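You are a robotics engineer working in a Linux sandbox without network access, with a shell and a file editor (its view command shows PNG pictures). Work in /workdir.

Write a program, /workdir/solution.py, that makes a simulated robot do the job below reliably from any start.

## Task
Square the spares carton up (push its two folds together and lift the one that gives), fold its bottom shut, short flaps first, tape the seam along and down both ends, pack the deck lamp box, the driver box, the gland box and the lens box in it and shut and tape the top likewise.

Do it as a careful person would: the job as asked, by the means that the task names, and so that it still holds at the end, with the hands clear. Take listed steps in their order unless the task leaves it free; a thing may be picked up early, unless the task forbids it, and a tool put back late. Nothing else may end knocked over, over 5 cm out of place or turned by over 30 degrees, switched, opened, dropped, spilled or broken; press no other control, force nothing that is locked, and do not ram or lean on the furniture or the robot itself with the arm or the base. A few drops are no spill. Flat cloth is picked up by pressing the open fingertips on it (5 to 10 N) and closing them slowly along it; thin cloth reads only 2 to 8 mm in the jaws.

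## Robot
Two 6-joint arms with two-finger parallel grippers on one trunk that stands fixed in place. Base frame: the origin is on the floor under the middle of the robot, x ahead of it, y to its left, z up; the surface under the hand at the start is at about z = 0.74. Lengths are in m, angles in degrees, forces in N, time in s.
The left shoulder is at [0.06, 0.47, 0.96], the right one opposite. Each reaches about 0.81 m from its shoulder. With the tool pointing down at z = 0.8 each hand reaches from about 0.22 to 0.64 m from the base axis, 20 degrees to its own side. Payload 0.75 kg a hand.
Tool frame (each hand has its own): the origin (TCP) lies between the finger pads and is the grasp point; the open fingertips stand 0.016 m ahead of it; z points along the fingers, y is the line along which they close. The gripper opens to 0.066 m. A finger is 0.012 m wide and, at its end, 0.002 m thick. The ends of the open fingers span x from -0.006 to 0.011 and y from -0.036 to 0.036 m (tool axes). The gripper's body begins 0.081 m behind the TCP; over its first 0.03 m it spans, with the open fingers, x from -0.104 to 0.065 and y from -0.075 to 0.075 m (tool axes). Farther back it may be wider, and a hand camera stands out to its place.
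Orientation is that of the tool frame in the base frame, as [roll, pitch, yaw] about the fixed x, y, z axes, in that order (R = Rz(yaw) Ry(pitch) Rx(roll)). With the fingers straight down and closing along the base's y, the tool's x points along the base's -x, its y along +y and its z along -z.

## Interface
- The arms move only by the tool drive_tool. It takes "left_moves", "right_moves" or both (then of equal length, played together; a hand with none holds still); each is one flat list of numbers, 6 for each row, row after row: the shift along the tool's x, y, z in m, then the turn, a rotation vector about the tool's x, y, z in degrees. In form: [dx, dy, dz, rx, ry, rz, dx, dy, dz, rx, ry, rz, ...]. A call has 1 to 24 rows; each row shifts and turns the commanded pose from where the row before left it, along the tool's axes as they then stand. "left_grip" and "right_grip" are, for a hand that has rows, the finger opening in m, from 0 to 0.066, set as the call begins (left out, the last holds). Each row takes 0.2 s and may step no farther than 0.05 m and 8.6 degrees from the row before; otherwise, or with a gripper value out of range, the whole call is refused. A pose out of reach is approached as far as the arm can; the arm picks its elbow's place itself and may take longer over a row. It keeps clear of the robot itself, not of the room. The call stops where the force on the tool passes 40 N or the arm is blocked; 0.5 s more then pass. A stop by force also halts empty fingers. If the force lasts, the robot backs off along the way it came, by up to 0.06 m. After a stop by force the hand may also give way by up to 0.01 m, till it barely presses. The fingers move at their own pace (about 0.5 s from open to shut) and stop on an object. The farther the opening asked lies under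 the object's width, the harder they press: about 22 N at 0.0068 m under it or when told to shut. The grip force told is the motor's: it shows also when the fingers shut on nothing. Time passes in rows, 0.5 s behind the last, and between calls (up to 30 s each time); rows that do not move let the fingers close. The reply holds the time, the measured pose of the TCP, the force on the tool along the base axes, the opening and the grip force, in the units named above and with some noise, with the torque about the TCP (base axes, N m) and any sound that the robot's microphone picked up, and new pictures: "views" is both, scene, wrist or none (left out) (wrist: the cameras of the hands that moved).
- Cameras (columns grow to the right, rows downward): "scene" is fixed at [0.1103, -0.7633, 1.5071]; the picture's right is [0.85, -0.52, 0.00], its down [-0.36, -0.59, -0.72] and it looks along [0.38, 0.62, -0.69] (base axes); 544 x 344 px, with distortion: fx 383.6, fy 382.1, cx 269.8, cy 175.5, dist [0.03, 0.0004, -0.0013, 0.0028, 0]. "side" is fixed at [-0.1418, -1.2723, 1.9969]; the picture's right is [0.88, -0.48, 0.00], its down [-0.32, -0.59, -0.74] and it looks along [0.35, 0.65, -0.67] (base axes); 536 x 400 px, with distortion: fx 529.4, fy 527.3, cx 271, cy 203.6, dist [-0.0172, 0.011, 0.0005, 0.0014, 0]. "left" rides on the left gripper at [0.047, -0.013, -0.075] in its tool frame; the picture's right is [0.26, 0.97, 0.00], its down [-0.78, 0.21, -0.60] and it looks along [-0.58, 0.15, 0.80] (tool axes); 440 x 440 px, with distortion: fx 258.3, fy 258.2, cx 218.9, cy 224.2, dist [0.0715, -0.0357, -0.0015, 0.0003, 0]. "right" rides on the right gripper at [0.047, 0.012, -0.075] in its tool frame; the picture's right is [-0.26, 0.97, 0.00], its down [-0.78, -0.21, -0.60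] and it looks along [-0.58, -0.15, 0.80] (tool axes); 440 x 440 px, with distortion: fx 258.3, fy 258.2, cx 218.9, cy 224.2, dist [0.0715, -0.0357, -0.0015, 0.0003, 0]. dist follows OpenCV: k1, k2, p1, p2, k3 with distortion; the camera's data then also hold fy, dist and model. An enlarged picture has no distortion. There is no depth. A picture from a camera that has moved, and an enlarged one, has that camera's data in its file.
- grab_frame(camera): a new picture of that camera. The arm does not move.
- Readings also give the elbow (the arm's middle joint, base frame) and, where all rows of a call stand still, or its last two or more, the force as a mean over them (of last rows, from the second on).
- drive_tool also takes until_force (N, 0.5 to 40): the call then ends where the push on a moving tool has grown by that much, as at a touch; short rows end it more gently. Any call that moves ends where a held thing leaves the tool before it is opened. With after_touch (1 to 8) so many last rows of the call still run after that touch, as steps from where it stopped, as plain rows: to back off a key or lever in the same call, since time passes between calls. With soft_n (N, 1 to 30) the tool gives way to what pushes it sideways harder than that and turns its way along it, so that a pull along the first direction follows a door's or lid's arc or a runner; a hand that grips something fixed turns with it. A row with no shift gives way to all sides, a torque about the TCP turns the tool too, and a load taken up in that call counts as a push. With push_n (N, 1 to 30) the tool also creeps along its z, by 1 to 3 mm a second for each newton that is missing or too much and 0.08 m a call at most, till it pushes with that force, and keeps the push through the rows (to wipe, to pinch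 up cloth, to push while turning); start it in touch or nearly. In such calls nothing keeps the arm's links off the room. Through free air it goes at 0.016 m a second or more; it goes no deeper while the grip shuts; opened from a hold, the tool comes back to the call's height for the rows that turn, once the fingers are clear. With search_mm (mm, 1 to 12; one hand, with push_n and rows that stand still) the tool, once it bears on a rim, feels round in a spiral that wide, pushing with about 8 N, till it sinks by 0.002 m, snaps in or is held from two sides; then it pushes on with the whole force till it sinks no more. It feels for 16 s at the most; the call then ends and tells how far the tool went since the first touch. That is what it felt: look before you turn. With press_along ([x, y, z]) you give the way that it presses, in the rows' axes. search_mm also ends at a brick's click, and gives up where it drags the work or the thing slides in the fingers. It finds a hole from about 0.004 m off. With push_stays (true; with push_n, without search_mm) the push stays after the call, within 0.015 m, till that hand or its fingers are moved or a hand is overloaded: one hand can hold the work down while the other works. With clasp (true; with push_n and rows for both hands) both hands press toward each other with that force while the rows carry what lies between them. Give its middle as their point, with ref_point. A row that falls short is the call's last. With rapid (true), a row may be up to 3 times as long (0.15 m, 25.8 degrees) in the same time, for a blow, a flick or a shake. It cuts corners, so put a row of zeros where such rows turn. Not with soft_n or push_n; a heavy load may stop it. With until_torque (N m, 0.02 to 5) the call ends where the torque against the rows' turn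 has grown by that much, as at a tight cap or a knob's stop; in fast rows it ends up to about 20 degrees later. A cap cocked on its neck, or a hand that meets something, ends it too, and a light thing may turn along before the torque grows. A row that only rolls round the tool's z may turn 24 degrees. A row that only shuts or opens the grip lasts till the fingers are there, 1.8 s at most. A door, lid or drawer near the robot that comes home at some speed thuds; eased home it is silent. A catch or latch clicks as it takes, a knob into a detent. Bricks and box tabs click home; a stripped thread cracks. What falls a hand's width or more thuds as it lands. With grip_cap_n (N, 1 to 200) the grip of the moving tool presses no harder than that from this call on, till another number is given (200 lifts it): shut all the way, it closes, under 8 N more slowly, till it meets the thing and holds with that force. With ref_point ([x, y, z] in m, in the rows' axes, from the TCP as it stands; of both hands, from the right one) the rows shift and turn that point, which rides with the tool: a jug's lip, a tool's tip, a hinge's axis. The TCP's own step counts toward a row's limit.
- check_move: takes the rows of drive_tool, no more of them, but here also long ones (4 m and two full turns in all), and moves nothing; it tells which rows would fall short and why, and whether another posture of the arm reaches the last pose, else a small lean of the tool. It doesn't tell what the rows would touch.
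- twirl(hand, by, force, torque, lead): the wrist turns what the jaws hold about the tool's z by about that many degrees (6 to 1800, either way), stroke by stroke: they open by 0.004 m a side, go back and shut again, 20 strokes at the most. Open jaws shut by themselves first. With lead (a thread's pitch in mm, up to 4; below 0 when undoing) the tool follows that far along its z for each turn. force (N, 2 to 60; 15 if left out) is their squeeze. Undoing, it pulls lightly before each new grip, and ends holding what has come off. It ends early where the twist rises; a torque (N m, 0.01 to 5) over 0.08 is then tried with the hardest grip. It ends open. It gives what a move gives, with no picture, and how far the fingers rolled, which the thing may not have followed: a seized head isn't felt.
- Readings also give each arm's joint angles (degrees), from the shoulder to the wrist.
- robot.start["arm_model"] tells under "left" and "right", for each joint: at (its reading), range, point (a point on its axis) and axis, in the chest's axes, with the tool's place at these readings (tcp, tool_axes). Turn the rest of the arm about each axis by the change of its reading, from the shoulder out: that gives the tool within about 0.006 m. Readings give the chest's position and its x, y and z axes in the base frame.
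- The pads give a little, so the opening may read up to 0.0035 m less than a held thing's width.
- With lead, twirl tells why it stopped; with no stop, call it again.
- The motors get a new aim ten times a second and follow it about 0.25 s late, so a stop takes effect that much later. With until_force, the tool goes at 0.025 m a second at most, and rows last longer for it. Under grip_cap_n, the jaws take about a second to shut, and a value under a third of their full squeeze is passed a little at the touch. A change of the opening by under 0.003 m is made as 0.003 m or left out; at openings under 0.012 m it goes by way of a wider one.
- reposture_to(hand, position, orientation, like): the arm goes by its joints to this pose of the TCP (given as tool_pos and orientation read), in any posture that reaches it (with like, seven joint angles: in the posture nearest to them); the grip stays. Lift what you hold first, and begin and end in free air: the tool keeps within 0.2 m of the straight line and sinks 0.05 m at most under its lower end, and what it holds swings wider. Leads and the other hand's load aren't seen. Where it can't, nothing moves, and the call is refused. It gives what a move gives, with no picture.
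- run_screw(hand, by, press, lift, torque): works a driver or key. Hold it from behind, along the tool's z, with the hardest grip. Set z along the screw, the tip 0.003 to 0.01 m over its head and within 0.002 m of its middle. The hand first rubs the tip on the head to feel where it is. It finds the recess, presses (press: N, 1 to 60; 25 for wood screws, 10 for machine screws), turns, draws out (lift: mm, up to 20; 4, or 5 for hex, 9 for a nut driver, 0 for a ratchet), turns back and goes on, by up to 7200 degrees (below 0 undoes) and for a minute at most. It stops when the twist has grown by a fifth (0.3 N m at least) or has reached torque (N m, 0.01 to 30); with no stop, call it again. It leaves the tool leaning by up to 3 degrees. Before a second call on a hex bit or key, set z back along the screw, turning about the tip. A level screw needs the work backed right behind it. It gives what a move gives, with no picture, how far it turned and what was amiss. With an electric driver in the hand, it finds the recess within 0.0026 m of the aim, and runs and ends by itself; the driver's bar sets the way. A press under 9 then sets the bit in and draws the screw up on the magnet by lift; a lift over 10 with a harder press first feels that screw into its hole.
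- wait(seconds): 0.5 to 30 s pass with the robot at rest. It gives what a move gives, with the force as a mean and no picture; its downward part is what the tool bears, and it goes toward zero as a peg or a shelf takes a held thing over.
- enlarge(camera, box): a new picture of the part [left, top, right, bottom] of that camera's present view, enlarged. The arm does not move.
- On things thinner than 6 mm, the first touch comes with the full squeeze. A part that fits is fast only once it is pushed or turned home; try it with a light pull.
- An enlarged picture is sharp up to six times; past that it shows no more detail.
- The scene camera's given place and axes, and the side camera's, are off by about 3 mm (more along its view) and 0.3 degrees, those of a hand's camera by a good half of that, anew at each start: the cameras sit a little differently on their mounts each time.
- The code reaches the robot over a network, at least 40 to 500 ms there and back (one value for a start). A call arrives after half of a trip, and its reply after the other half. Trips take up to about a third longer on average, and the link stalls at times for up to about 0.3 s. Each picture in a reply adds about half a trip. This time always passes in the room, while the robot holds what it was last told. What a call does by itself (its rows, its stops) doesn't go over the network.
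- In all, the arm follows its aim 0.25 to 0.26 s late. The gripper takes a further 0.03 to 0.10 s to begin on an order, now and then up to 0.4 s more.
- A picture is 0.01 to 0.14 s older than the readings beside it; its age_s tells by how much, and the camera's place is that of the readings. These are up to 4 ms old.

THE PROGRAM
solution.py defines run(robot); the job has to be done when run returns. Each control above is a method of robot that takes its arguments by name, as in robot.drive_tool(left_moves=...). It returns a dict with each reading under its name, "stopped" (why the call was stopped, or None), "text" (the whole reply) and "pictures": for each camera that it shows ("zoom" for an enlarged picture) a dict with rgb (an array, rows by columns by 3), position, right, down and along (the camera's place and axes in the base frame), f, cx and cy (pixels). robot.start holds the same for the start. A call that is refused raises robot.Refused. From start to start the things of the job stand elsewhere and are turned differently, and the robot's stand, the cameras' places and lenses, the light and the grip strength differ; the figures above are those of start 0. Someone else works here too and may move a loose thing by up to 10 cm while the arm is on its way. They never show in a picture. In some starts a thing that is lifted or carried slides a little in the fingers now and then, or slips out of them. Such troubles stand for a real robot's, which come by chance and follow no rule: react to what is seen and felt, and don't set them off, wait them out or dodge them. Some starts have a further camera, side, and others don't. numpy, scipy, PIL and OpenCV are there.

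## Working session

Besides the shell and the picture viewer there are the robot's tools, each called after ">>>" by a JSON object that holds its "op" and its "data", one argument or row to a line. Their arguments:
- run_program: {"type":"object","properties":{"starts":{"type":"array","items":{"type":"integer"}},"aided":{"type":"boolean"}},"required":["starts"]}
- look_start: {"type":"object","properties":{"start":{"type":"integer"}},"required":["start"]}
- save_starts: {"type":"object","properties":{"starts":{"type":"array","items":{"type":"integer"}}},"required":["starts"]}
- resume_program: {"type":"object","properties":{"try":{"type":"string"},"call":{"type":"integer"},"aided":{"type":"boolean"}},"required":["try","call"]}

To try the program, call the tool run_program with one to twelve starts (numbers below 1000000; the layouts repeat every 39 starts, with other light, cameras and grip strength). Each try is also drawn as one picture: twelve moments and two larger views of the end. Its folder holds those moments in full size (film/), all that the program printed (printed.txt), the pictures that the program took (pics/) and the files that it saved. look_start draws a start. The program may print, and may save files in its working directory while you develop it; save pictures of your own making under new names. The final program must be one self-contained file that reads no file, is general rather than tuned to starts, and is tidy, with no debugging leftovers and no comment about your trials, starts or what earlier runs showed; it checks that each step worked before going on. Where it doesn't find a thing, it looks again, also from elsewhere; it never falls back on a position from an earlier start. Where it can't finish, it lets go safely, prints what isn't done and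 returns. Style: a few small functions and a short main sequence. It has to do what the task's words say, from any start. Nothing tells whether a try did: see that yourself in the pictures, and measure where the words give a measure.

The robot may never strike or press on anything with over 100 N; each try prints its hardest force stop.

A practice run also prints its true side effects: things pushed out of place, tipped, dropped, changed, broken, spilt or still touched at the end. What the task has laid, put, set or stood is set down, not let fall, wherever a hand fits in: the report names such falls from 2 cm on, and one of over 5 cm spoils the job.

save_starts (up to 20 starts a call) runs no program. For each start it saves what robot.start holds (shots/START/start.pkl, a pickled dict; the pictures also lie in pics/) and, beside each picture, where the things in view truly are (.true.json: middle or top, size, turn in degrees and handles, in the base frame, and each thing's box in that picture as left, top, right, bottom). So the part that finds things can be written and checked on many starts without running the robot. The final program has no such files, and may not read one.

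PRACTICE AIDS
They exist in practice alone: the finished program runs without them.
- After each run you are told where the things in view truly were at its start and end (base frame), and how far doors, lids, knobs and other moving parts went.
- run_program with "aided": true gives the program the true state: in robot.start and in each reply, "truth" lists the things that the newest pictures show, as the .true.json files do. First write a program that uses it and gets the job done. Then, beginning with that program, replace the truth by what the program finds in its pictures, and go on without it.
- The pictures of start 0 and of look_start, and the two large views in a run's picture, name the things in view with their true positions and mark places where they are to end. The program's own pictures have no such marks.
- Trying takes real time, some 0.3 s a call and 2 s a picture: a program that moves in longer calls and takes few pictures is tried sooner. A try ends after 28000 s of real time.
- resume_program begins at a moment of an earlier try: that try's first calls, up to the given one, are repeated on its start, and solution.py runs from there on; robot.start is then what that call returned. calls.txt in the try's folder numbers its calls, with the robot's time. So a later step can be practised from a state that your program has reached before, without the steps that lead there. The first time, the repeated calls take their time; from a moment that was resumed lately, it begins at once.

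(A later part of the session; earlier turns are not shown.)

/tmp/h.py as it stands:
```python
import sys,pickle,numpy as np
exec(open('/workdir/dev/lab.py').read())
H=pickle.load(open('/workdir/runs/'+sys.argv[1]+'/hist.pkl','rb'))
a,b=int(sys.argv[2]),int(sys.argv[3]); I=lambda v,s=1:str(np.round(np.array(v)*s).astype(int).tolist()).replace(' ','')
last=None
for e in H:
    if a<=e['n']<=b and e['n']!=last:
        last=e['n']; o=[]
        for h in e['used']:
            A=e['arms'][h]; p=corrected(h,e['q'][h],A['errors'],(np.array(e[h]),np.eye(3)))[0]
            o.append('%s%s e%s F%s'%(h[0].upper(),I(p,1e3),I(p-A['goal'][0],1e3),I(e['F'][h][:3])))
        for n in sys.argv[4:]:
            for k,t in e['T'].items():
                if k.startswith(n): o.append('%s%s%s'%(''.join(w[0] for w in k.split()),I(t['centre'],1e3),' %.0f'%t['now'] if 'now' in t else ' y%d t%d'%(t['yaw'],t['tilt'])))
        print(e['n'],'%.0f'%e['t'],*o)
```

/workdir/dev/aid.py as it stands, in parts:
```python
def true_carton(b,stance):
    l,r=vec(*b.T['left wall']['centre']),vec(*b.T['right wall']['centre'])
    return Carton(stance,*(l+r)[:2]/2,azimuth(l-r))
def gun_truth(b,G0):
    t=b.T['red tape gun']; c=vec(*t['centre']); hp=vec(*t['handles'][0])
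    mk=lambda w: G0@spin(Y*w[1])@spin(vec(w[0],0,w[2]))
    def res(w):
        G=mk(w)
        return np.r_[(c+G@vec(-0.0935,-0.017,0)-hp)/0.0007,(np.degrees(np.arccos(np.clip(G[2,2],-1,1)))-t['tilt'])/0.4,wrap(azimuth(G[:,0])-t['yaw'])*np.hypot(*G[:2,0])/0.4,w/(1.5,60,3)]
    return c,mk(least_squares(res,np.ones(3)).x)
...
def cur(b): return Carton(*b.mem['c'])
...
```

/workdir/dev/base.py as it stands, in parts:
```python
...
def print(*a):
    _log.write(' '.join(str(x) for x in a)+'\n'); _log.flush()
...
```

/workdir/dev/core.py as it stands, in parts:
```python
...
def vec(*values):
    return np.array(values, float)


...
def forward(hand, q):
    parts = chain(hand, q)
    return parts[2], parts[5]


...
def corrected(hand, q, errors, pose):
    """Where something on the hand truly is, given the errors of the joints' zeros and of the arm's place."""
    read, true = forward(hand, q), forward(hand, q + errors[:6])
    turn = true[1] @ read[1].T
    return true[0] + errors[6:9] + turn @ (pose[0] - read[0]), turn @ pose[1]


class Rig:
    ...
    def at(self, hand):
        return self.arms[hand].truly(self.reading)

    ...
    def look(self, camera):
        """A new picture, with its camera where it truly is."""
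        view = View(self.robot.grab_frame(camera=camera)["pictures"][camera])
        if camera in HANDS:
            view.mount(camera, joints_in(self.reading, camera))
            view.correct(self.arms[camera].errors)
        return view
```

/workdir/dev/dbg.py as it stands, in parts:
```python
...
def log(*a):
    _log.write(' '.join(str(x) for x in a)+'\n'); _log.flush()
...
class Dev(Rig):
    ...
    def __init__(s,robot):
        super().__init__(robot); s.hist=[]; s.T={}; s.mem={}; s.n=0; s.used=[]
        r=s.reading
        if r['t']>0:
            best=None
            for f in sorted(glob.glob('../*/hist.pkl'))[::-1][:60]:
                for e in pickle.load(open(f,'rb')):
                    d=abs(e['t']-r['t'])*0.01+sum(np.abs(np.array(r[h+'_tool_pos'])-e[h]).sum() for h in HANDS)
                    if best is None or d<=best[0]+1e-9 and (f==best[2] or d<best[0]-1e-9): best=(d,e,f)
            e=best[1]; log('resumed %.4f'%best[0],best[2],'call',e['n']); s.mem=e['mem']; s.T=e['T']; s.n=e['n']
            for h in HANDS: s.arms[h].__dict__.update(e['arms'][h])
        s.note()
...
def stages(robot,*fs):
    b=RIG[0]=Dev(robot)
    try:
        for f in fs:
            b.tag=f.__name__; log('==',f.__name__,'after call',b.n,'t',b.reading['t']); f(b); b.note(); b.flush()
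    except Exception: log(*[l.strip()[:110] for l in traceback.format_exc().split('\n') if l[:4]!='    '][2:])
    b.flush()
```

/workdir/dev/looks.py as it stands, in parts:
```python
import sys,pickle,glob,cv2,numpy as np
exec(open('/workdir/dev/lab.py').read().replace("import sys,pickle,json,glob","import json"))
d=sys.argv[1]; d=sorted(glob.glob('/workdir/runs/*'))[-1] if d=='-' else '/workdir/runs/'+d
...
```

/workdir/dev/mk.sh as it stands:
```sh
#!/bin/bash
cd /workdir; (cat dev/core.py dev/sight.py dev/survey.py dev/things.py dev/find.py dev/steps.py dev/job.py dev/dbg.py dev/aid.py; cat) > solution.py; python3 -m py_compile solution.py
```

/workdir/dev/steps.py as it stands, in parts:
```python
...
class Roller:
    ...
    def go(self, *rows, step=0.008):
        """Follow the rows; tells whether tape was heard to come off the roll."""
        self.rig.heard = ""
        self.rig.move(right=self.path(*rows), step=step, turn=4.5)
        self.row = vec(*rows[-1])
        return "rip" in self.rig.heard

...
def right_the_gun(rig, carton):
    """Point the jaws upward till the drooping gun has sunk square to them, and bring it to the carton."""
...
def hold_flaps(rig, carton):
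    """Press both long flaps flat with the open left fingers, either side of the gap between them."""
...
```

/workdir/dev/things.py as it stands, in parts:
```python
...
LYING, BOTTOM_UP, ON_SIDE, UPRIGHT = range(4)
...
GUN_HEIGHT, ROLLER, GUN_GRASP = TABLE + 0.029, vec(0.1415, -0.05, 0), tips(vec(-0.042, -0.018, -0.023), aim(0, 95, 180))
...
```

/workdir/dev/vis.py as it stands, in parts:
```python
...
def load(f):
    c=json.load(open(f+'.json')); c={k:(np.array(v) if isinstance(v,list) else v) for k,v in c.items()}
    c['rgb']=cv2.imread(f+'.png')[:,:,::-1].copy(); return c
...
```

View /workdir/pics/t.png

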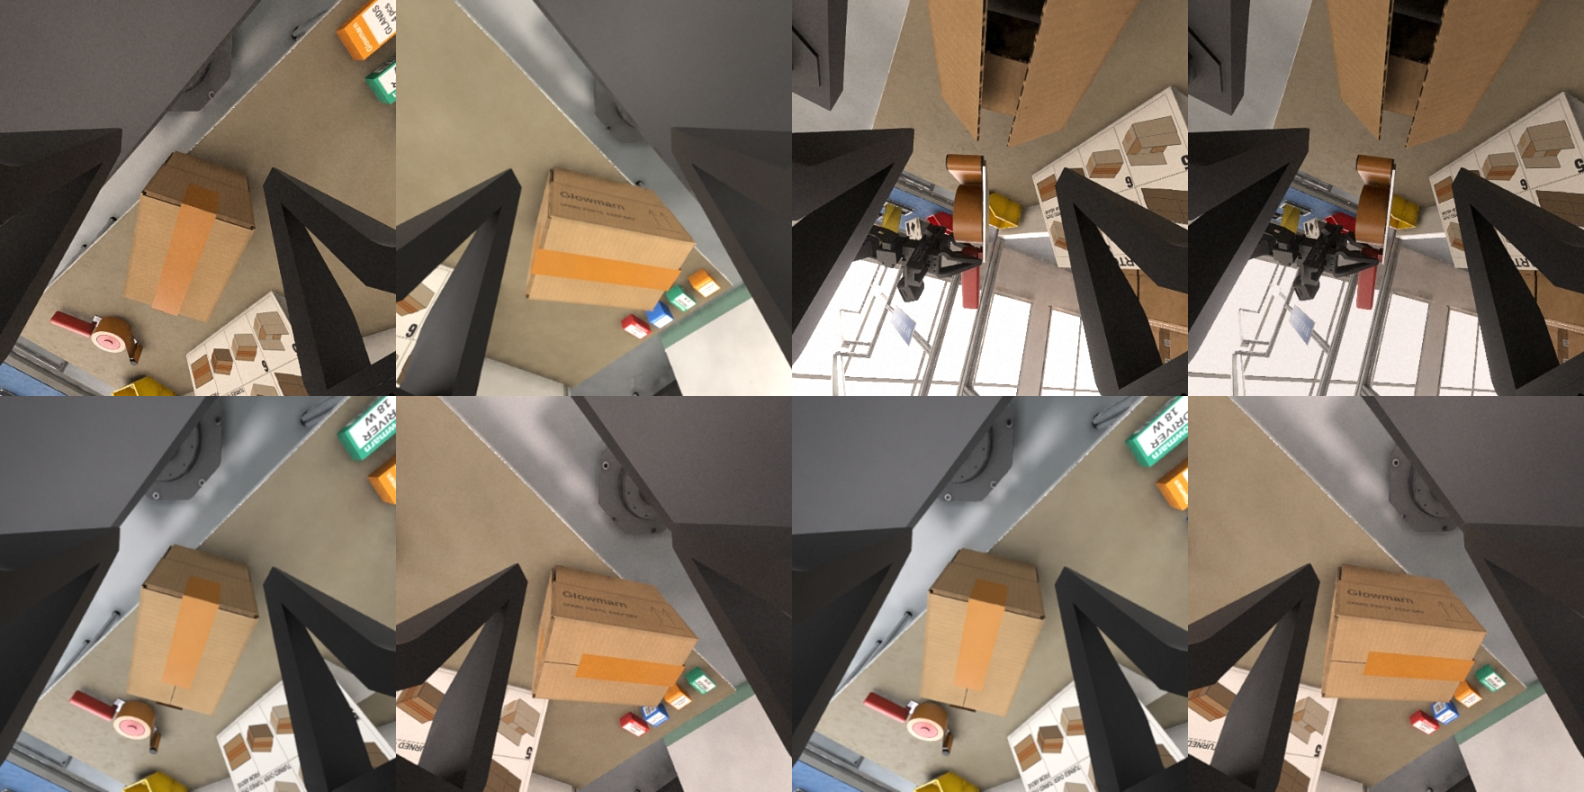

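```bash
cd /workdir; sed -n '233,270p' runs/076_start13/calls.txt | cut -c1-200; grep -n "heard" runs/076_start13/log.txt | head -40; python3 /tmp/h.py 076_start13 233 265 "left wall" "red tape" ; ls runs/076_start13/film
```

```text
233 419.6 s grab_frame
234 421.5 s drive_tool
235 422.5 s drive_tool
236 423.4 s drive_tool
237 424.4 s drive_tool
238 427.9 s drive_tool
239 431.5 s drive_tool
240 432.8 s drive_tool
241 433.7 s drive_tool
242 434.7 s drive_tool
243 435.7 s drive_tool
244 436.6 s drive_tool
245 437.6 s drive_tool
246 443.1 s drive_tool
247 447.4 s drive_tool
248 448.6 s drive_tool
249 449.9 s drive_tool
250 451.9 s drive_tool
251 455.2 s drive_tool
252 456.9 s drive_tool
253 459.9 s drive_tool
254 462.5 s drive_tool
255 468.1 s drive_tool
256 474.1 s drive_tool
257 475.6 s drive_tool
258 477.0 s drive_tool
259 478.5 s drive_tool
260 484.0 s drive_tool
261 485.4 s drive_tool
262 487.5 s reposture_to
263 489.7 s reposture_to
264 491.7 s reposture_to
265 493.3 s reposture_to
266 495.5 s reposture_to
267 497.2 s drive_tool
268 501.2 s drive_tool
269 502.1 s drive_tool
270 505.1 s drive_tool
68:  ends heard: snap
97:  ends heard: snap
106:  ends heard: snap
234 422 L[375,-89,1022] e[3,0,-7] F[2,-3,2] lw[323,-8,866] 90 rtg[549,-354,1030] y130 t86
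235 422 L[374,-88,994] e[2,2,1] F[2,-1,2] lw[323,-8,866] 90 rtg[549,-354,1030] y130 t86
236 423 L[371,-90,990] e[1,1,-3] F[-4,7,-2] lw[323,-8,866] 90 rtg[549,-354,1030] y130 t86
237 424 L[371,-91,996] e[1,0,0] F[0,0,-1] lw[323,-8,866] 90 rtg[549,-354,1030] y130 t86
238 428 L[378,-95,935] e[6,-6,36] F[2,-3,17] lw[323,-8,866] 90 rtg[549,-355,1030] y130 t86
239 432 R[566,-383,904] e[0,0,-1] F[-3,0,0] lw[323,-8,866] 90 rtg[549,-354,875] y123 t85
240 433 R[557,-367,904] e[0,-1,-1] F[5,1,-9] lw[323,-8,866] 90 rtg[540,-339,875] y123 t85
241 434 R[555,-364,904] e[0,0,-2] F[4,0,-9] lw[323,-8,866] 90 rtg[538,-335,874] y123 t85
242 435 R[553,-362,904] e[0,0,-2] F[5,0,-8] lw[323,-8,866] 90 rtg[536,-333,875] y123 t85
243 436 R[552,-362,905] e[1,-3,-1] F[5,-2,-9] lw[323,-8,866] 90 rtg[535,-333,875] y122 t85
244 437 R[552,-362,905] e[2,-5,0] F[6,-2,-10] lw[323,-8,866] 90 rtg[536,-333,876] y122 t85
245 438 R[551,-363,907] e[2,-9,1] F[6,-4,-9] lw[323,-8,866] 90 rtg[535,-333,877] y121 t85
247 447 R[458,-213,1122] e[1,0,-2] F[0,0,-1] lw[323,-8,866] 90 rtg[471,-225,1079] y27 t94
248 449 R[456,-213,1115] e[-1,0,4] F[0,0,2] lw[323,-8,866] 90 rtg[469,-225,1073] y32 t95
249 450 R[456,-214,1114] e[-1,0,12] F[2,0,7] lw[323,-8,866] 90 rtg[469,-225,1072] y41 t95
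250 452 R[432,-176,1114] e[1,-3,12] F[-1,-4,4] lw[323,-8,866] 90 rtg[445,-187,1072] y43 t94
251 455 L[418,-30,950] e[1,2,3] F[-7,6,-1] lw[328,3,866] 90 rtg[444,-185,1071] y59 t94
252 457 L[420,-38,932] e[2,-6,35] F[2,-2,18] lw[328,3,866] 90 rtg[444,-184,1070] y59 t94
253 460 R[390,-106,1113] e[1,-1,11] F[-1,-5,3] lw[328,3,866] 90 rtg[401,-117,1070] y59 t94
254 462 R[354,-48,1113] e[0,0,11] F[0,-6,3] lw[328,3,866] 90 rtg[365,-60,1070] y60 t94
257 476 R[245,147,972] e[-10,4,1] F[-3,12,-7] lw[328,3,866] 90 rtg[271,111,971] y-60 t77
258 477 R[248,144,972] e[-10,6,0] F[-2,11,-6] lw[328,3,866] 90 rtg[274,108,969] y-60 t77
259 478 R[250,139,972] e[-11,6,0] F[-3,13,-6] lw[328,3,866] 90 rtg[276,104,967] y-60 t77
261 485 R[296,45,1131] e[0,1,-5] F[0,6,-6] lw[328,3,866] 90 rtg[313,28,1092] y-23 t96
262 488 R[211,-76,1236] e[1,2,-4] F[1,5,-4] lw[328,3,866] 90 rtg[231,-79,1191] y96 t97
263 490 R[479,-469,1235] e[0,1,-5] F[2,-1,-4] lw[328,3,866] 90 rtg[488,-481,1191] y9 t98
264 492 R[525,-493,1174] e[1,0,0] F[-5,0,-6] lw[328,3,866] 90 rtg[517,-473,1132] y103 t76
265 493 R[528,-519,1112] e[1,-1,-1] F[-4,0,-7] lw[328,3,866] 90 rtg[537,-471,1080] y64 t62
00_0s.png
01_34s.png
02_72s.png
03_111s.png
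04_158s.png
05_224s.png
06_353s.png
07_493s.png
08_646s.png
09_756s.png
10_889s.png
11_997s.png
```

View /workdir/runs/076_start13/film.png

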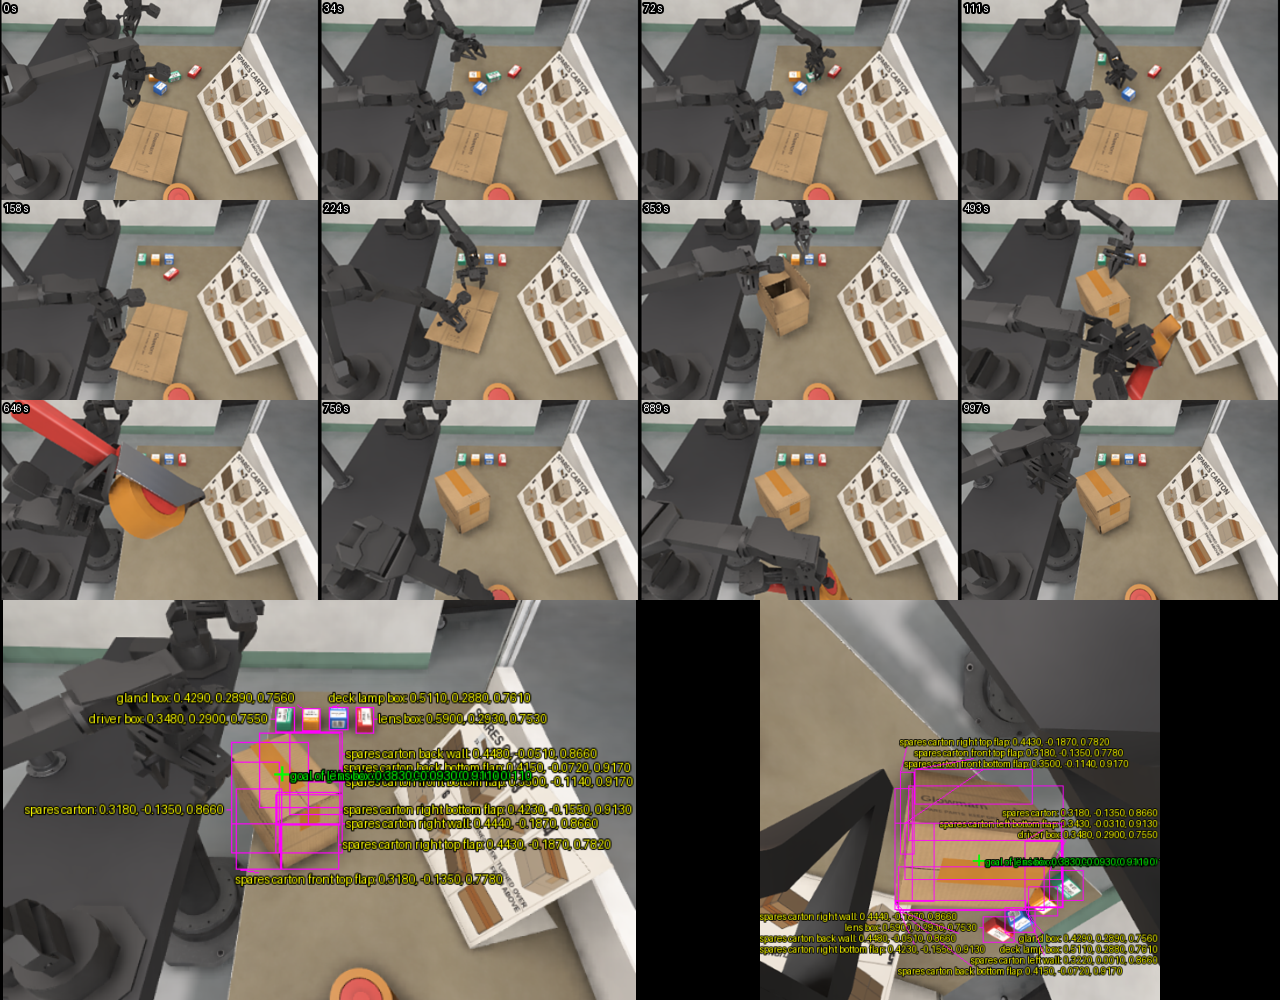

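```bash
cd /workdir; python3 -c "
import cv2,numpy as np
ims=[cv2.imread('runs/076_start13/film/'+f) for f in ('07_493s.png','09_756s.png','11_997s.png')]
print(ims[0].shape)
H,W=ims[0].shape[:2]
ims=[cv2.resize(i[int(H*.25):int(H*.75),int(W*.33):int(W*.63)],None,fx=2.5,fy=2.5,interpolation=cv2.INTER_CUBIC) for i in ims]
cv2.imwrite('pics/t.png',np.hstack(ims))"; cat runs/076_start13/printed.txt | head -20; grep -c . runs/076_start13/calls.txt; grep -n "sound\|heard" runs/076_start13/log.txt runs/076_start14/log.txt | head
```

```text
(400, 640, 3)
Broke off: the fingers missed the deck lamp box.
Broke off: the tape didn't take.
Broke off: a move was cut short (stopped in row 1 (right hand): the arm was blocked; the commanded pose is now the measured one).
497
runs/076_start13/log.txt:68:  ends heard: snap
runs/076_start13/log.txt:97:  ends heard: snap
runs/076_start13/log.txt:106:  ends heard: snap
runs/076_start14/log.txt:53:  ends heard: snap
```

View /workdir/pics/t.png

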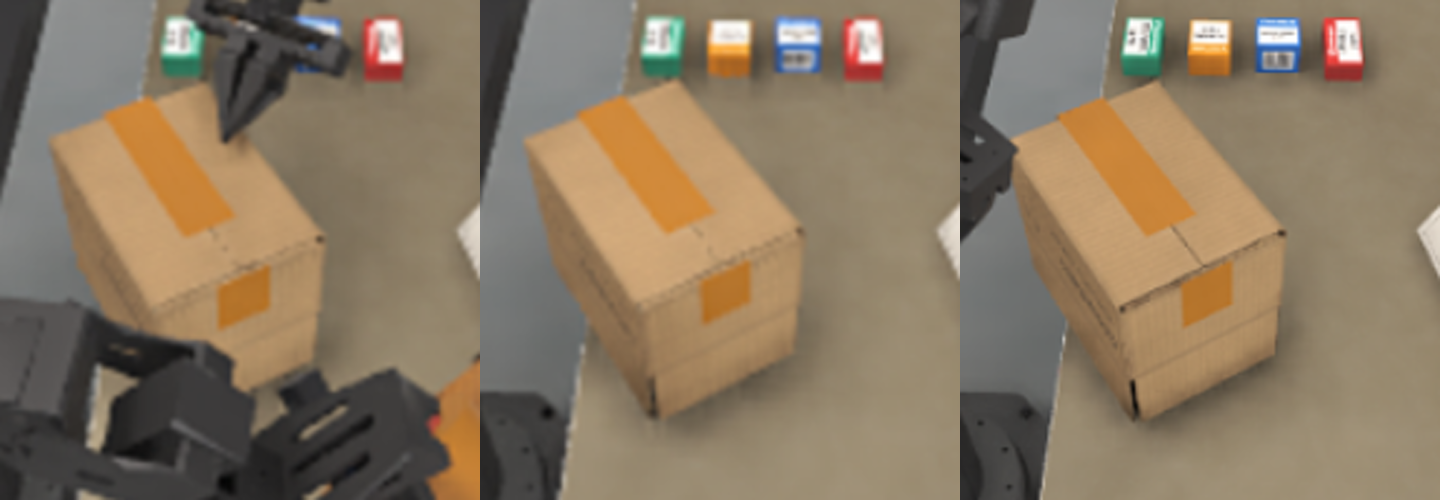

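```bash
cd /workdir; cat > /tmp/ro.py <<'E'
import sys,pickle,numpy as np
exec(open('/workdir/dev/lab.py').read())
src=open('/workdir/dev/aid.py').read(); exec(src[:src.index('Q=[0]')])
H=pickle.load(open('/workdir/runs/'+sys.argv[1]+'/hist.pkl','rb'))
a,b=int(sys.argv[2]),int(sys.argv[3]); I=lambda v,s=1:str(np.round(np.array(v)*s).astype(int).tolist()).replace(' ','')
class B: pass
last=None; c0=None
for e in H:
    if a<=e['n']<=b and e['n']!=last:
        last=e['n']; bb=B(); bb.T=T=e['T']; A=e['arms']['right']
        p,R=corrected('right',e['q']['right'],A['errors'],(np.array(e['right']),forward('right',e['q']['right'])[1]))
        cc,G=gun_truth(bb,R@GUN_GRASP[1].T)
        w=T['right wall']; top='left top flap' in T and T['left top flap'].get('now',0)>50
        if c0 is None: c0=true_carton(bb,UPRIGHT if top else BOTTOM_UP); w0=vec(*w['centre']); l0=vec(*T['left wall']['centre'])
        M=np.array([c0.along,c0.across,Z]); o=c0.at(0,0,c0.rim+0.002)
        r=M@(cc+G@ROLLER-o); g=(G.T@(p-cc),G.T@R); z=g[1][:,2]
        x=M@G[:,0]
        F=M@np.array(e['F']['right'][:3]); FL=M@np.array(e['F']['left'][:3])
        print(e['n'],'%.0f'%e['t'],''.join(h[0] for h in e['used']),'roller',I(r,1e3),'lean %.0f aside %.0f'%(np.degrees(np.arctan2(x[0],-x[2])),np.degrees(np.arcsin(G[2,2]))),'grip',I(g[0],1e3),'el%.0f'%np.degrees(np.arctan2(-z[2],z[0])),'rot%.0f'%np.degrees(np.arctan2(g[1][1,0],g[1][0,0])),'e',I(M@(p-A['goal'][0]),1e3),'F',I(F),'FL',I(FL),'rw',I(M@(vec(*w['centre'])-w0),1e3),'lw',I(M@(vec(*T['left wall']['centre'])-l0),1e3),*['%.0f'%T[k]['now'] for k in ((('back top flap','front top flap') if top else ('back bottom flap','front bottom flap'))) if k in T])
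E
python3 /tmp/ro.py 076_start13 238 260; echo; python3 /tmp/ro.py 076_start26 200 222
```

```text
238 428 l roller [-174,-8,34] lean 39 aside 4 grip [-40,-16,3] el100 rot-1 e [1,3,-1] F [1,-2,-4] FL [-4,1,17] rw [0,0,0] lw [0,0,0] 90 90
239 432 r roller [-151,7,-49] lean 69 aside 5 grip [-42,-15,3] el100 rot-1 e [0,0,-1] F [2,-3,0] FL [-1,-1,19] rw [0,0,0] lw [0,0,0] 90 90
240 433 r roller [-134,8,-48] lean 69 aside 5 grip [-41,-15,3] el100 rot-0 e [-1,0,-1] F [-2,4,-9] FL [-1,-1,18] rw [0,0,0] lw [0,0,0] 90 90
241 434 r roller [-129,9,-50] lean 69 aside 5 grip [-42,-15,3] el100 rot-0 e [0,0,-2] F [-2,3,-9] FL [0,-2,18] rw [0,0,0] lw [0,0,0] 90 90
242 435 r roller [-126,9,-48] lean 69 aside 5 grip [-42,-15,3] el100 rot0 e [0,0,-2] F [-3,4,-8] FL [-1,-1,18] rw [0,0,0] lw [0,0,0] 90 90
243 436 r roller [-126,9,-49] lean 69 aside 5 grip [-42,-15,2] el100 rot-0 e [-3,-1,-1] F [-4,3,-9] FL [-1,-1,19] rw [0,0,0] lw [0,0,0] 90 90
244 437 r roller [-127,11,-48] lean 69 aside 5 grip [-41,-15,3] el100 rot-0 e [-5,-1,0] F [-5,4,-10] FL [-1,0,19] rw [0,0,0] lw [0,0,0] 90 90
245 438 r roller [-126,12,-48] lean 68 aside 5 grip [-42,-15,3] el100 rot-1 e [-9,-3,1] F [-6,3,-9] FL [-1,0,19] rw [1,1,0] lw [0,0,0] 90 90
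247 447 r roller [-101,18,19] lean -0 aside -4 grip [-43,-17,2] el97 rot-0 e [0,1,-2] F [0,0,-1] FL [0,-1,19] rw [1,1,0] lw [0,0,0] 90 90
248 449 r roller [-100,19,13] lean -0 aside -5 grip [-42,-17,2] el98 rot-0 e [1,-1,4] F [0,0,2] FL [0,0,18] rw [1,1,0] lw [0,0,0] 90 90
249 450 r roller [-98,18,12] lean 0 aside -5 grip [-42,-17,2] el99 rot-0 e [0,-1,12] F [-1,1,7] FL [0,-1,18] rw [1,1,0] lw [0,0,0] 90 90
250 452 r roller [-52,17,13] lean 1 aside -4 grip [-42,-17,2] el99 rot0 e [-2,-1,12] F [-3,-3,4] FL [0,0,19] rw [1,1,0] lw [0,0,0] 90 90
251 455 l roller [-48,16,12] lean 2 aside -4 grip [-42,-17,2] el100 rot1 e [0,0,11] F [0,-2,3] FL [9,-3,-1] rw [8,1,0] lw [7,10,0] 90 90
252 457 l roller [-46,17,12] lean 2 aside -4 grip [-43,-17,2] el100 rot1 e [0,0,11] F [-2,-3,3] FL [-3,0,18] rw [8,1,0] lw [7,10,0] 90 90
253 460 r roller [33,17,12] lean 2 aside -4 grip [-43,-16,1] el100 rot1 e [-1,0,11] F [-4,-3,3] FL [-1,0,19] rw [8,1,0] lw [7,10,0] 90 90
254 462 r roller [100,17,11] lean 2 aside -4 grip [-43,-17,0] el100 rot1 e [0,0,11] F [-5,-3,3] FL [0,1,20] rw [8,1,0] lw [7,10,0] 90 90
257 476 r roller [133,3,-52] lean -65 aside 13 grip [-41,-18,0] el98 rot11 e [9,-6,1] F [12,4,-7] FL [0,0,20] rw [8,1,0] lw [7,10,0] 90 90
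258 477 r roller [134,4,-58] lean -62 aside 13 grip [-40,-18,0] el97 rot13 e [11,-6,0] F [11,4,-6] FL [1,0,20] rw [8,1,0] lw [7,10,0] 90 90
259 478 r roller [134,4,-65] lean -60 aside 13 grip [-40,-18,0] el96 rot15 e [11,-6,0] F [12,4,-6] FL [0,0,20] rw [7,1,0] lw [7,10,0] 90 90

200 400 l roller [-167,-12,33] lean 40 aside 3 grip [-44,-15,-10] el99 rot1 e [0,0,-3] F [0,0,-3] FL [-8,0,-1] rw [0,0,0] lw [0,0,0] 53 50
201 404 l roller [-169,-12,32] lean 40 aside 3 grip [-43,-15,-10] el99 rot0 e [-1,0,-4] F [1,-2,-3] FL [-3,0,18] rw [0,0,0] lw [0,0,0] 90 90
202 407 r roller [-146,1,-45] lean 70 aside 6 grip [-45,-16,-10] el98 rot0 e [1,-2,0] F [1,-2,0] FL [-2,0,21] rw [0,0,0] lw [0,0,0] 90 90
203 409 r roller [-128,1,-45] lean 70 aside 6 grip [-45,-15,-10] el99 rot0 e [-1,0,-1] F [-2,2,-10] FL [-2,-1,20] rw [0,0,0] lw [0,0,0] 90 90
204 410 r roller [-126,5,-44] lean 70 aside 6 grip [-45,-15,-10] el99 rot0 e [-2,0,0] F [-3,3,-9] FL [-1,0,20] rw [0,0,0] lw [0,0,0] 90 90
205 411 r roller [-126,4,-46] lean 69 aside 6 grip [-45,-15,-11] el99 rot0 e [-5,0,0] F [-4,3,-10] FL [-1,0,21] rw [0,0,0] lw [0,0,0] 90 90
206 412 r roller [-126,5,-44] lean 70 aside 6 grip [-45,-15,-10] el99 rot0 e [-7,-1,0] F [-7,3,-9] FL [-1,-1,21] rw [0,0,0] lw [0,0,0] 90 90
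208 422 r roller [-99,12,21] lean 1 aside -3 grip [-43,-17,-12] el95 rot1 e [0,-1,0] F [-2,-5,-4] FL [0,0,20] rw [0,0,0] lw [0,0,0] 90 90
209 423 r roller [-97,15,13] lean 1 aside -4 grip [-42,-17,-12] el95 rot1 e [2,-1,3] F [0,0,3] FL [-1,0,19] rw [0,0,0] lw [0,0,0] 90 90
210 424 r roller [-96,15,12] lean 2 aside -4 grip [-43,-17,-12] el96 rot1 e [0,-2,12] F [0,0,9] FL [0,0,20] rw [0,0,0] lw [0,0,0] 90 90
211 427 r roller [-43,12,12] lean 2 aside -3 grip [-42,-17,-12] el97 rot1 e [0,-1,11] F [-4,-2,5] FL [-1,-1,20] rw [0,0,0] lw [0,0,0] 90 90
212 430 l roller [-35,7,12] lean 4 aside -1 grip [-41,-17,-12] el99 rot3 e [2,0,9] F [-1,-1,3] FL [11,-4,-1] rw [14,2,0] lw [13,3,0] 90 90
213 432 l roller [-35,7,12] lean 4 aside -1 grip [-41,-17,-12] el98 rot3 e [2,0,8] F [-1,-2,0] FL [-8,4,22] rw [14,2,0] lw [13,3,0] 90 90
214 433 r roller [-34,7,11] lean 5 aside -2 grip [-42,-17,-13] el98 rot3 e [1,-1,12] F [0,2,8] FL [-8,4,22] rw [14,2,0] lw [13,3,0] 90 90
215 436 r roller [44,2,11] lean 5 aside -0 grip [-41,-16,-13] el99 rot3 e [-1,-1,11] F [-5,-2,5] FL [-6,1,22] rw [14,1,0] lw [13,3,0] 90 90
216 439 r roller [113,1,12] lean 5 aside 0 grip [-40,-16,-14] el99 rot4 e [-1,-1,10] F [-5,-2,4] FL [-5,2,23] rw [14,1,0] lw [13,3,0] 90 90
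219 453 r roller [138,-14,-49] lean -64 aside 14 grip [-40,-19,-18] el98 rot13 e [7,-6,2] F [12,2,-6] FL [-1,0,21] rw [14,2,0] lw [12,2,0] 90 90
220 454 r roller [138,-16,-54] lean -61 aside 14 grip [-41,-19,-18] el98 rot15 e [8,-6,4] F [13,2,-5] FL [-1,1,21] rw [14,2,0] lw [12,2,0] 90 90
222 462 r roller [184,13,32] lean -6 aside -3 grip [-39,-18,-14] el94 rot13 e [1,0,-2] F [8,3,-6] FL [0,-1,20] rw [14,2,0] lw [12,2,0] 90 90
```

```bash
cd /workdir; python3 /tmp/ro.py 076_start14 200 226; echo; python3 /tmp/ro.py 076_start0 238 256;  echo; python3 /tmp/ro.py 076_start0 457 480
```

```text
200 364 l roller [-167,-15,30] lean 40 aside 6 grip [-41,-21,0] el102 rot0 e [2,0,-4] F [1,0,-2] FL [-2,-1,3] rw [0,0,0] lw [0,0,0] 53 52
201 368 l roller [-167,-15,29] lean 40 aside 6 grip [-42,-21,0] el102 rot0 e [2,0,-5] F [0,-1,-3] FL [-3,0,16] rw [0,0,0] lw [0,0,0] 90 90
202 372 r roller [-149,8,-49] lean 69 aside 6 grip [-42,-19,-2] el101 rot0 e [0,-1,-1] F [1,-3,-1] FL [-1,0,18] rw [0,0,0] lw [0,0,0] 90 90
203 373 r roller [-131,9,-47] lean 70 aside 6 grip [-41,-19,-2] el101 rot0 e [-1,1,-2] F [-2,4,-9] FL [-1,0,19] rw [0,0,0] lw [0,0,0] 90 90
204 374 r roller [-128,11,-48] lean 69 aside 6 grip [-41,-18,-1] el101 rot-0 e [-1,1,0] F [-2,3,-10] FL [-2,0,19] rw [0,0,0] lw [0,0,0] 90 90
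205 374 r roller [-126,10,-48] lean 70 aside 6 grip [-42,-19,-1] el101 rot0 e [-2,0,-1] F [-3,5,-10] FL [-2,-1,19] rw [0,0,0] lw [0,0,0] 90 90
206 375 r roller [-127,9,-49] lean 69 aside 6 grip [-41,-19,-1] el102 rot-0 e [-5,-1,-1] F [-5,3,-8] FL [-2,-1,19] rw [0,0,0] lw [0,0,0] 90 90
207 376 r roller [-127,12,-51] lean 68 aside 6 grip [-41,-19,-1] el101 rot-1 e [-7,-1,-1] F [-7,3,-10] FL [0,-1,20] rw [0,0,0] lw [0,0,0] 90 90
210 389 r roller [-99,19,22] lean 0 aside -4 grip [-46,-21,0] el99 rot0 e [0,0,0] F [-2,-5,-3] FL [-1,0,18] rw [0,0,0] lw [0,0,0] 90 90
211 390 r roller [-98,21,13] lean -0 aside -5 grip [-45,-22,0] el99 rot-0 e [2,0,3] F [1,0,1] FL [0,0,18] rw [0,0,0] lw [0,0,0] 90 90
212 391 r roller [-95,20,13] lean 1 aside -5 grip [-45,-21,-1] el100 rot1 e [1,-1,12] F [-1,1,7] FL [0,0,19] rw [0,0,0] lw [0,0,0] 90 90
213 393 r roller [-48,21,12] lean 1 aside -5 grip [-45,-21,0] el100 rot0 e [-1,0,11] F [-4,-4,5] FL [0,-1,18] rw [0,0,0] lw [0,0,0] 90 90
214 396 l roller [-40,25,13] lean 3 aside -6 grip [-45,-22,0] el99 rot2 e [1,0,10] F [0,-2,2] FL [11,-3,-1] rw [8,-2,0] lw [7,0,0] 90 53
215 398 l roller [-41,24,13] lean 3 aside -6 grip [-45,-21,0] el99 rot2 e [1,1,10] F [-2,-2,2] FL [-5,1,19] rw [8,-2,0] lw [7,0,0] 90 53
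216 399 r roller [-39,24,12] lean 3 aside -6 grip [-45,-21,0] el99 rot2 e [1,0,12] F [-1,3,7] FL [-6,2,20] rw [8,-2,0] lw [7,0,0] 90 53
217 402 r roller [39,18,12] lean 3 aside -4 grip [-44,-21,-1] el101 rot2 e [-1,0,11] F [-4,-4,4] FL [-3,1,22] rw [8,-2,0] lw [7,0,0] 90 53
218 404 r roller [105,17,12] lean 3 aside -4 grip [-44,-21,-1] el101 rot2 e [-1,0,12] F [-5,-3,5] FL [-3,1,22] rw [8,-2,0] lw [7,0,0] 90 53
221 417 r roller [129,3,-37] lean -70 aside 13 grip [-46,-19,-2] el101 rot6 e [8,-4,2] F [13,4,-6] FL [-1,0,21] rw [4,0,0] lw [3,1,0] 90 53
222 418 r roller [128,-1,-41] lean -68 aside 13 grip [-45,-19,-3] el101 rot8 e [9,-5,3] F [12,3,-6] FL [-1,0,20] rw [4,0,0] lw [3,1,0] 90 53
223 420 r roller [129,-1,-51] lean -64 aside 13 grip [-45,-19,-2] el100 rot11 e [9,-5,3] F [13,4,-7] FL [0,0,20] rw [4,0,0] lw [3,1,0] 90 53
224 421 r roller [130,-2,-60] lean -61 aside 14 grip [-45,-20,-2] el99 rot15 e [9,-6,2] F [13,3,-6] FL [0,-1,21] rw [4,0,0] lw [3,1,0] 90 53
226 428 r roller [178,26,32] lean -9 aside -6 grip [-45,-22,0] el96 rot11 e [1,1,-1] F [8,4,-5] FL [0,1,20] rw [4,0,0] lw [3,1,0] 90 53

238 387 l roller [-176,-37,39] lean 40 aside 10 grip [-44,-10,-7] el97 rot-0 e [-1,0,-5] F [1,-1,-3] FL [-2,-1,18] rw [0,0,0] lw [0,0,0] 90 90
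239 391 r roller [-150,18,-45] lean 69 aside 5 grip [-47,-12,-8] el98 rot0 e [0,-1,-1] F [1,-4,-1] FL [-2,-1,19] rw [0,0,0] lw [0,0,0] 90 90
240 392 r roller [-132,22,-45] lean 69 aside 5 grip [-47,-12,-8] el98 rot-0 e [-1,1,0] F [-2,4,-8] FL [-1,-1,19] rw [0,0,0] lw [0,0,0] 90 90
241 393 r roller [-130,21,-45] lean 69 aside 5 grip [-47,-12,-8] el98 rot-0 e [-1,0,0] F [-3,4,-9] FL [-1,0,20] rw [0,0,0] lw [0,0,0] 90 90
242 393 r roller [-127,22,-44] lean 69 aside 5 grip [-47,-11,-8] el98 rot-0 e [-2,0,0] F [-3,3,-8] FL [0,0,20] rw [0,0,0] lw [0,0,0] 90 90
243 394 r roller [-127,23,-43] lean 69 aside 5 grip [-47,-12,-9] el97 rot0 e [-5,-1,1] F [-5,3,-8] FL [-1,-1,20] rw [0,0,0] lw [0,0,0] 90 90
244 395 r roller [-127,23,-43] lean 69 aside 5 grip [-47,-12,-8] el98 rot0 e [-8,-1,1] F [-6,4,-9] FL [-1,0,19] rw [0,0,0] lw [0,0,0] 90 90
245 396 r roller [-127,23,-43] lean 69 aside 4 grip [-47,-12,-8] el98 rot0 e [-10,-2,2] F [-8,4,-9] FL [-1,-1,19] rw [0,0,0] lw [0,0,0] 90 90
246 396 r roller [-128,23,-45] lean 68 aside 4 grip [-47,-11,-8] el98 rot-0 e [-13,-3,2] F [-10,4,-8] FL [-1,-1,19] rw [0,0,0] lw [0,0,0] 90 90
247 397 r roller [-122,22,-45] lean 68 aside 4 grip [-48,-12,-8] el98 rot-1 e [-11,-2,3] F [-8,4,-8] FL [0,0,20] rw [4,-1,0] lw [4,0,0] 90 90
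248 398 r roller [-122,22,-45] lean 68 aside 4 grip [-48,-12,-8] el99 rot-1 e [-14,-2,3] F [-10,3,-8] FL [0,1,18] rw [4,-1,0] lw [4,0,0] 90 90
249 399 r roller [-117,22,-44] lean 68 aside 4 grip [-47,-11,-8] el99 rot-0 e [-12,-1,3] F [-8,3,-7] FL [-1,0,19] rw [10,-1,0] lw [10,0,0] 90 90
251 409 r roller [-92,20,24] lean -0 aside -4 grip [-39,-10,-9] el97 rot-1 e [1,0,-1] F [-1,-3,-3] FL [0,0,18] rw [11,-2,0] lw [12,0,0] 90 90
252 410 l roller [-92,20,24] lean -0 aside -4 grip [-39,-10,-10] el97 rot-1 e [1,1,-1] F [-2,-4,-4] FL [0,1,19] rw [11,-2,0] lw [12,0,0] 90 90
253 413 l roller [-91,24,25] lean 0 aside -5 grip [-39,-10,-9] el97 rot-0 e [1,1,1] F [-2,-3,-3] FL [6,0,-2] rw [12,-3,0] lw [12,2,0] 80 53
254 414 r roller [-135,-11,139] lean 0 aside -3 grip [-40,-10,-8] el97 rot-0 e [0,1,-1] F [0,1,-8] FL [7,1,-3] rw [12,-3,0] lw [12,2,0] 53 53
255 415 r roller [-343,-46,140] lean -1 aside -3 grip [-39,-12,-9] el97 rot-0 e [0,2,-1] F [0,1,-8] FL [6,-1,-2] rw [12,-3,0] lw [12,2,0] 53 53
256 417 r roller [-306,-33,137] lean 39 aside 22 grip [-43,-12,-10] el97 rot-0 e [0,1,-1] F [3,-4,-7] FL [5,0,-1] rw [12,-3,0] lw [12,2,0] 53 53

457 783 r roller [-149,8,-47] lean 69 aside 6 grip [-45,-12,-4] el94 rot-0 e [0,-1,-2] F [2,-4,-1] FL [-1,1,19] rw [0,0,0] lw [0,0,0] 90 90
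458 784 r roller [-130,11,-45] lean 69 aside 6 grip [-45,-12,-4] el94 rot-0 e [-1,1,0] F [-2,4,-9] FL [0,0,20] rw [0,0,0] lw [0,0,0] 90 90
459 785 r roller [-127,11,-44] lean 70 aside 6 grip [-45,-12,-4] el94 rot-0 e [-1,0,0] F [-2,4,-8] FL [1,0,19] rw [0,0,0] lw [0,0,0] 90 90
460 785 r roller [-126,12,-42] lean 70 aside 6 grip [-45,-12,-5] el94 rot1 e [-2,0,0] F [-3,2,-8] FL [0,0,19] rw [0,0,0] lw [0,0,0] 90 90
461 786 r roller [-126,12,-43] lean 69 aside 6 grip [-45,-12,-5] el94 rot0 e [-5,0,1] F [-5,4,-10] FL [0,0,20] rw [0,0,0] lw [0,0,0] 90 90
462 787 r roller [-126,11,-43] lean 69 aside 6 grip [-44,-12,-5] el94 rot-0 e [-8,-1,1] F [-7,3,-9] FL [0,0,20] rw [0,0,0] lw [0,0,0] 90 90
464 796 r roller [-101,14,22] lean -0 aside -2 grip [-37,-10,-6] el93 rot-0 e [-1,2,-1] F [-2,-5,-4] FL [0,1,18] rw [0,0,0] lw [0,0,0] 90 90
465 797 r roller [-99,13,12] lean 0 aside -2 grip [-37,-10,-7] el93 rot-0 e [0,1,1] F [0,0,0] FL [0,0,18] rw [0,0,0] lw [0,0,0] 90 90
466 798 r roller [-96,15,12] lean 1 aside -3 grip [-37,-10,-6] el94 rot0 e [0,0,12] F [-1,1,7] FL [0,0,18] rw [0,0,0] lw [0,0,0] 90 90
467 800 r roller [-48,14,12] lean 1 aside -2 grip [-37,-10,-7] el94 rot1 e [-3,1,12] F [-3,-4,4] FL [0,0,20] rw [0,0,0] lw [0,0,0] 90 90
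468 804 l roller [-49,14,12] lean 1 aside -2 grip [-37,-10,-7] el95 rot0 e [-2,2,12] F [-3,-1,2] FL [8,-3,-1] rw [0,0,0] lw [0,0,0] 90 90
469 805 l roller [-47,14,12] lean 2 aside -2 grip [-37,-10,-7] el94 rot1 e [-2,2,12] F [-3,-2,3] FL [-4,2,22] rw [0,0,0] lw [0,0,0] 90 90
470 808 r roller [33,11,12] lean 2 aside -2 grip [-37,-10,-8] el95 rot1 e [-3,-1,12] F [-4,-2,6] FL [-3,1,22] rw [0,0,0] lw [0,0,0] 90 90
471 810 r roller [101,8,12] lean 1 aside -1 grip [-37,-10,-9] el95 rot1 e [-2,0,11] F [-5,-3,3] FL [-3,1,22] rw [1,0,0] lw [0,0,0] 90 90
474 822 r roller [126,-8,-31] lean -71 aside 14 grip [-32,-14,-12] el95 rot5 e [8,-7,3] F [14,4,-6] FL [-1,1,23] rw [0,0,0] lw [0,0,0] 90 90
475 822 r roller [125,-8,-37] lean -68 aside 15 grip [-32,-14,-12] el94 rot8 e [9,-7,4] F [15,5,-5] FL [-1,0,22] rw [0,0,0] lw [0,0,0] 90 90
476 823 r roller [125,-10,-48] lean -64 aside 15 grip [-33,-13,-12] el94 rot11 e [8,-7,4] F [14,4,-6] FL [-1,1,23] rw [0,0,0] lw [0,0,0] 90 90
477 824 r roller [126,-11,-53] lean -62 aside 15 grip [-33,-13,-12] el94 rot14 e [10,-7,5] F [14,4,-6] FL [-1,0,23] rw [0,0,0] lw [0,0,0] 90 90
479 830 r roller [181,7,31] lean -8 aside -1 grip [-38,-10,-11] el94 rot12 e [1,0,-1] F [6,4,-5] FL [-1,0,23] rw [0,0,0] lw [0,0,0] 90 90
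480 833 r roller [166,-164,142] lean 9 aside -7 grip [-41,-8,-3] el92 rot7 e [1,1,-3] F [3,4,-2] FL [-1,0,23] rw [0,0,0] lw [0,0,0] 90 90
```

```bash
cd /workdir; python3 /tmp/h.py 076_start14 244 270 "red tape"; tail -22 runs/076_start14/calls.txt; tail -3 runs/076_start14/log.txt; python3 /tmp/h.py 076_start14 184 197 "red tape"; python3 /tmp/h.py 076_start14 224 240 "red tape"
```

```text
245 466 R[495,-606,872] e[-1,0,1] F[-6,2,-1] rtg[522,-575,769] y30 t0
247 469 R[492,-613,763] e[1,-2,1] F[2,0,2] rtg[522,-575,769] y30 t0
248 470 R[492,-612,762] e[1,-2,1] F[4,-2,0] rtg[522,-575,769] y30 t0
249 473 R[491,-609,762] e[1,0,1] F[1,1,0] rtg[523,-573,769] y30 t0
250 477 R[493,-611,902] e[0,0,0] F[1,0,-1] rtg[525,-579,847] y28 t38
251 478 L[229,89,1092] e[0,1,1] F[-2,2,-4] rtg[525,-579,847] y28 t38
252 480 R[497,-611,1069] e[2,-1,-13] F[-9,2,-7] rtg[515,-584,1006] y32 t58
253 483 R[531,-659,1133] e[1,-1,-5] F[6,-3,0] rtg[571,-652,1069] y32 t80
254 485 R[504,-666,1185] e[2,-1,-5] F[7,-2,-2] rtg[558,-684,1132] y8 t115
255 486 R[439,-657,1235] e[3,-1,-4] F[6,-3,-3] rtg[478,-690,1183] y-24 t108
256 487 R[481,-470,1235] e[2,0,-4] F[5,0,-4] rtg[532,-488,1183] y1 t109
257 489 R[532,-506,1177] e[0,-1,-2] F[-5,0,-6] rtg[557,-494,1112] y94 t82
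258 491 R[541,-546,1119] e[1,-1,-1] F[-5,2,-8] rtg[555,-505,1064] y90 t53
259 493 R[468,-608,1061] e[0,-1,-1] F[-7,2,-7] rtg[492,-578,998] y31 t50
260 494 R[486,-614,928] e[2,-2,6] F[0,-1,3] rtg[511,-583,867] y30 t47
261 499 R[492,-617,788] e[9,-5,24] F[-4,2,25] rtg[539,-572,769] y31 t0
262 500 R[493,-617,785] e[9,-5,23] F[-3,1,26] rtg[539,-572,769] y31 t0
263 502 R[492,-617,785] e[0,0,0] F[-3,1,-1] rtg[539,-572,769] y31 t0
242 457.4 s grab_frame
243 460.9 s drive_tool
244 461.1 s grab_frame
245 466.3 s drive_tool
246 466.5 s grab_frame
247 469.0 s drive_tool
248 469.8 s drive_tool
249 473.3 s drive_tool
250 476.6 s drive_tool
251 477.8 s drive_tool
252 480.5 s drive_tool
253 482.9 s reposture_to
254 484.6 s reposture_to
255 486.0 s reposture_to
256 487.4 s reposture_to
257 489.2 s reposture_to
258 490.7 s reposture_to
259 492.8 s reposture_to
260 494.5 s drive_tool
261 498.9 s drive_tool
262 499.8 s drive_tool
263 501.9 s drive_tool
  nudges 
   ! #263 right hand out of reach, approached as far as the arm can: row 1 (row 1: the arm can't take that pose from this posture; short by 0.0 m and 4.0 degree
File "solution.py", line 1227, in take_gun File "solution.py", line 1612, in move File "solution.py", line 305, in move File "solution.py", line 292, in play File "solution.py", line 281, in check <run_path>.Failed: a move was cut short (stopped in row 11 (right hand): the held thing left the tool; the com  During handling of the above exception, another exception occurred:  Traceback (most recent call last): File "solution.py", line 1646, in stages File "solution.py", line 1727, in s File "solution.py", line 1534, in tape File "solution.py", line 1663, in <lambda> File "solution.py", line 1706, in _ File "solution.py", line 1449, in tried File "solution.py", line 1663, in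 <lambda> File "solution.py", line 1708, in _ File "solution.py", line 1440, in clear_hands File "solution.py", line 1663, in <lambda> File "solution.py", line 1717, in _ File "solution.py", line 1262, in return_gun File "solution.py", line 274, in release File "solution.py", line 312, in grip File "solution.py", line 1612, in move File "solution.py", line 305, in move File "solution.py", line 292, in play File "solution.py", line 281, in check <run_path>.Failed: a move was cut short (out of reach) 
185 334 R[495,-603,872] e[0,0,0] F[-7,2,0] rtg[520,-571,769] y31 t0
187 337 R[492,-609,764] e[2,-1,3] F[2,0,2] rtg[520,-571,769] y31 t0
188 338 R[490,-609,761] e[2,-1,2] F[3,-2,8] rtg[520,-571,769] y31 t0
189 342 R[490,-609,761] e[2,-2,2] F[-1,0,6] rtg[523,-571,769] y32 t0
190 344 R[491,-608,910] e[0,0,-2] F[0,0,-8] rtg[525,-570,878] y32 t52
191 347 R[470,-602,1060] e[1,0,-2] F[0,0,-7] rtg[506,-565,1028] y32 t52
192 349 R[584,-543,1187] e[2,3,-5] F[9,-1,0] rtg[613,-511,1142] y39 t94
193 352 R[392,-469,1372] e[3,1,-2] F[6,1,-1] rtg[430,-487,1335] y1 t135
194 354 R[391,-469,1371] e[3,1,-3] F[6,1,-3] rtg[430,-487,1335] y1 t135
195 356 R[513,-377,1073] e[0,2,0] F[2,0,-2] rtg[503,-371,1028] y129 t85
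196 358 L[337,-61,1084] e[-2,1,1] F[-4,7,-4] rtg[503,-371,1026] y129 t85
224 421 R[241,141,975] e[-9,6,2] F[-3,13,-6] rtg[265,98,970] y-65 t76
226 428 R[279,48,1139] e[0,2,-1] F[0,9,-5] rtg[297,26,1098] y-25 t96
227 430 R[187,-68,1236] e[0,2,-3] F[2,7,-3] rtg[210,-75,1190] y109 t95
228 432 R[473,-470,1239] e[-6,0,0] F[-4,0,-7] rtg[483,-487,1192] y7 t98
229 435 R[533,-506,1178] e[1,-1,-1] F[-5,1,-8] rtg[524,-494,1131] y106 t76
230 436 R[541,-546,1119] e[0,-1,-1] F[-6,1,-9] rtg[542,-507,1079] y76 t63
231 438 R[467,-608,1061] e[0,-1,-1] F[-8,3,-8] rtg[503,-571,1026] y32 t53
232 440 R[484,-613,921] e[0,-1,-1] F[1,0,-3] rtg[518,-576,886] y31 t53
233 444 R[485,-615,766] e[2,-3,3] F[2,-1,1] rtg[522,-576,771] y30 t1
234 445 R[485,-615,764] e[2,-3,2] F[2,0,5] rtg[522,-575,769] y30 t0
235 446 R[483,-614,761] e[0,-2,-1] F[2,0,2] rtg[522,-575,769] y30 t0
236 448 R[484,-614,911] e[0,-2,-1] F[0,-1,-3] rtg[522,-575,769] y30 t0
237 450 L[366,16,998] e[-1,-1,1] F[7,-5,0] rtg[522,-575,769] y30 t0
238 452 R[231,-307,1089] e[1,1,-1] F[4,4,2] rtg[522,-575,769] y30 t0
239 455 L[229,89,1090] e[-2,-1,0] F[-3,7,-4] rtg[522,-575,769] y30 t0
240 457 L[229,89,1090] e[-2,0,0] F[-2,4,-2] R[230,-307,1089] e[-1,1,-1] F[3,2,1] rtg[522,-575,769] y30 t0
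```

```bash
cd /workdir; cp dev/steps.py dev/steps_076.py; cp dev/find.py dev/find_076.py; cp dev/job.py dev/job_076.py; cp dev/core.py dev/core_076.py; cat > /tmp/x1.py <<'E'
def s_x(b):
    c=cur(b); r=right_the_gun(b,c); hold_flaps(b,c)
    b.mem['grasp']=r.grasp
    for row in [(-0.17,0.035,-40,0),(-0.15,0.02,-70,6),(-0.146,-0.046,-70,6),(-0.15,0.025,-65,0),(-0.13,0.025,0,0),(-0.105,0.025,0,0)]:
        r.go(row,step=0.02); b.look('left'); log('row',b.n,row)
    b.look('right')
def run(robot): stages(robot,s_x)
E
dev/mk.sh < /tmp/x1.py
```

```text
(no output)
```

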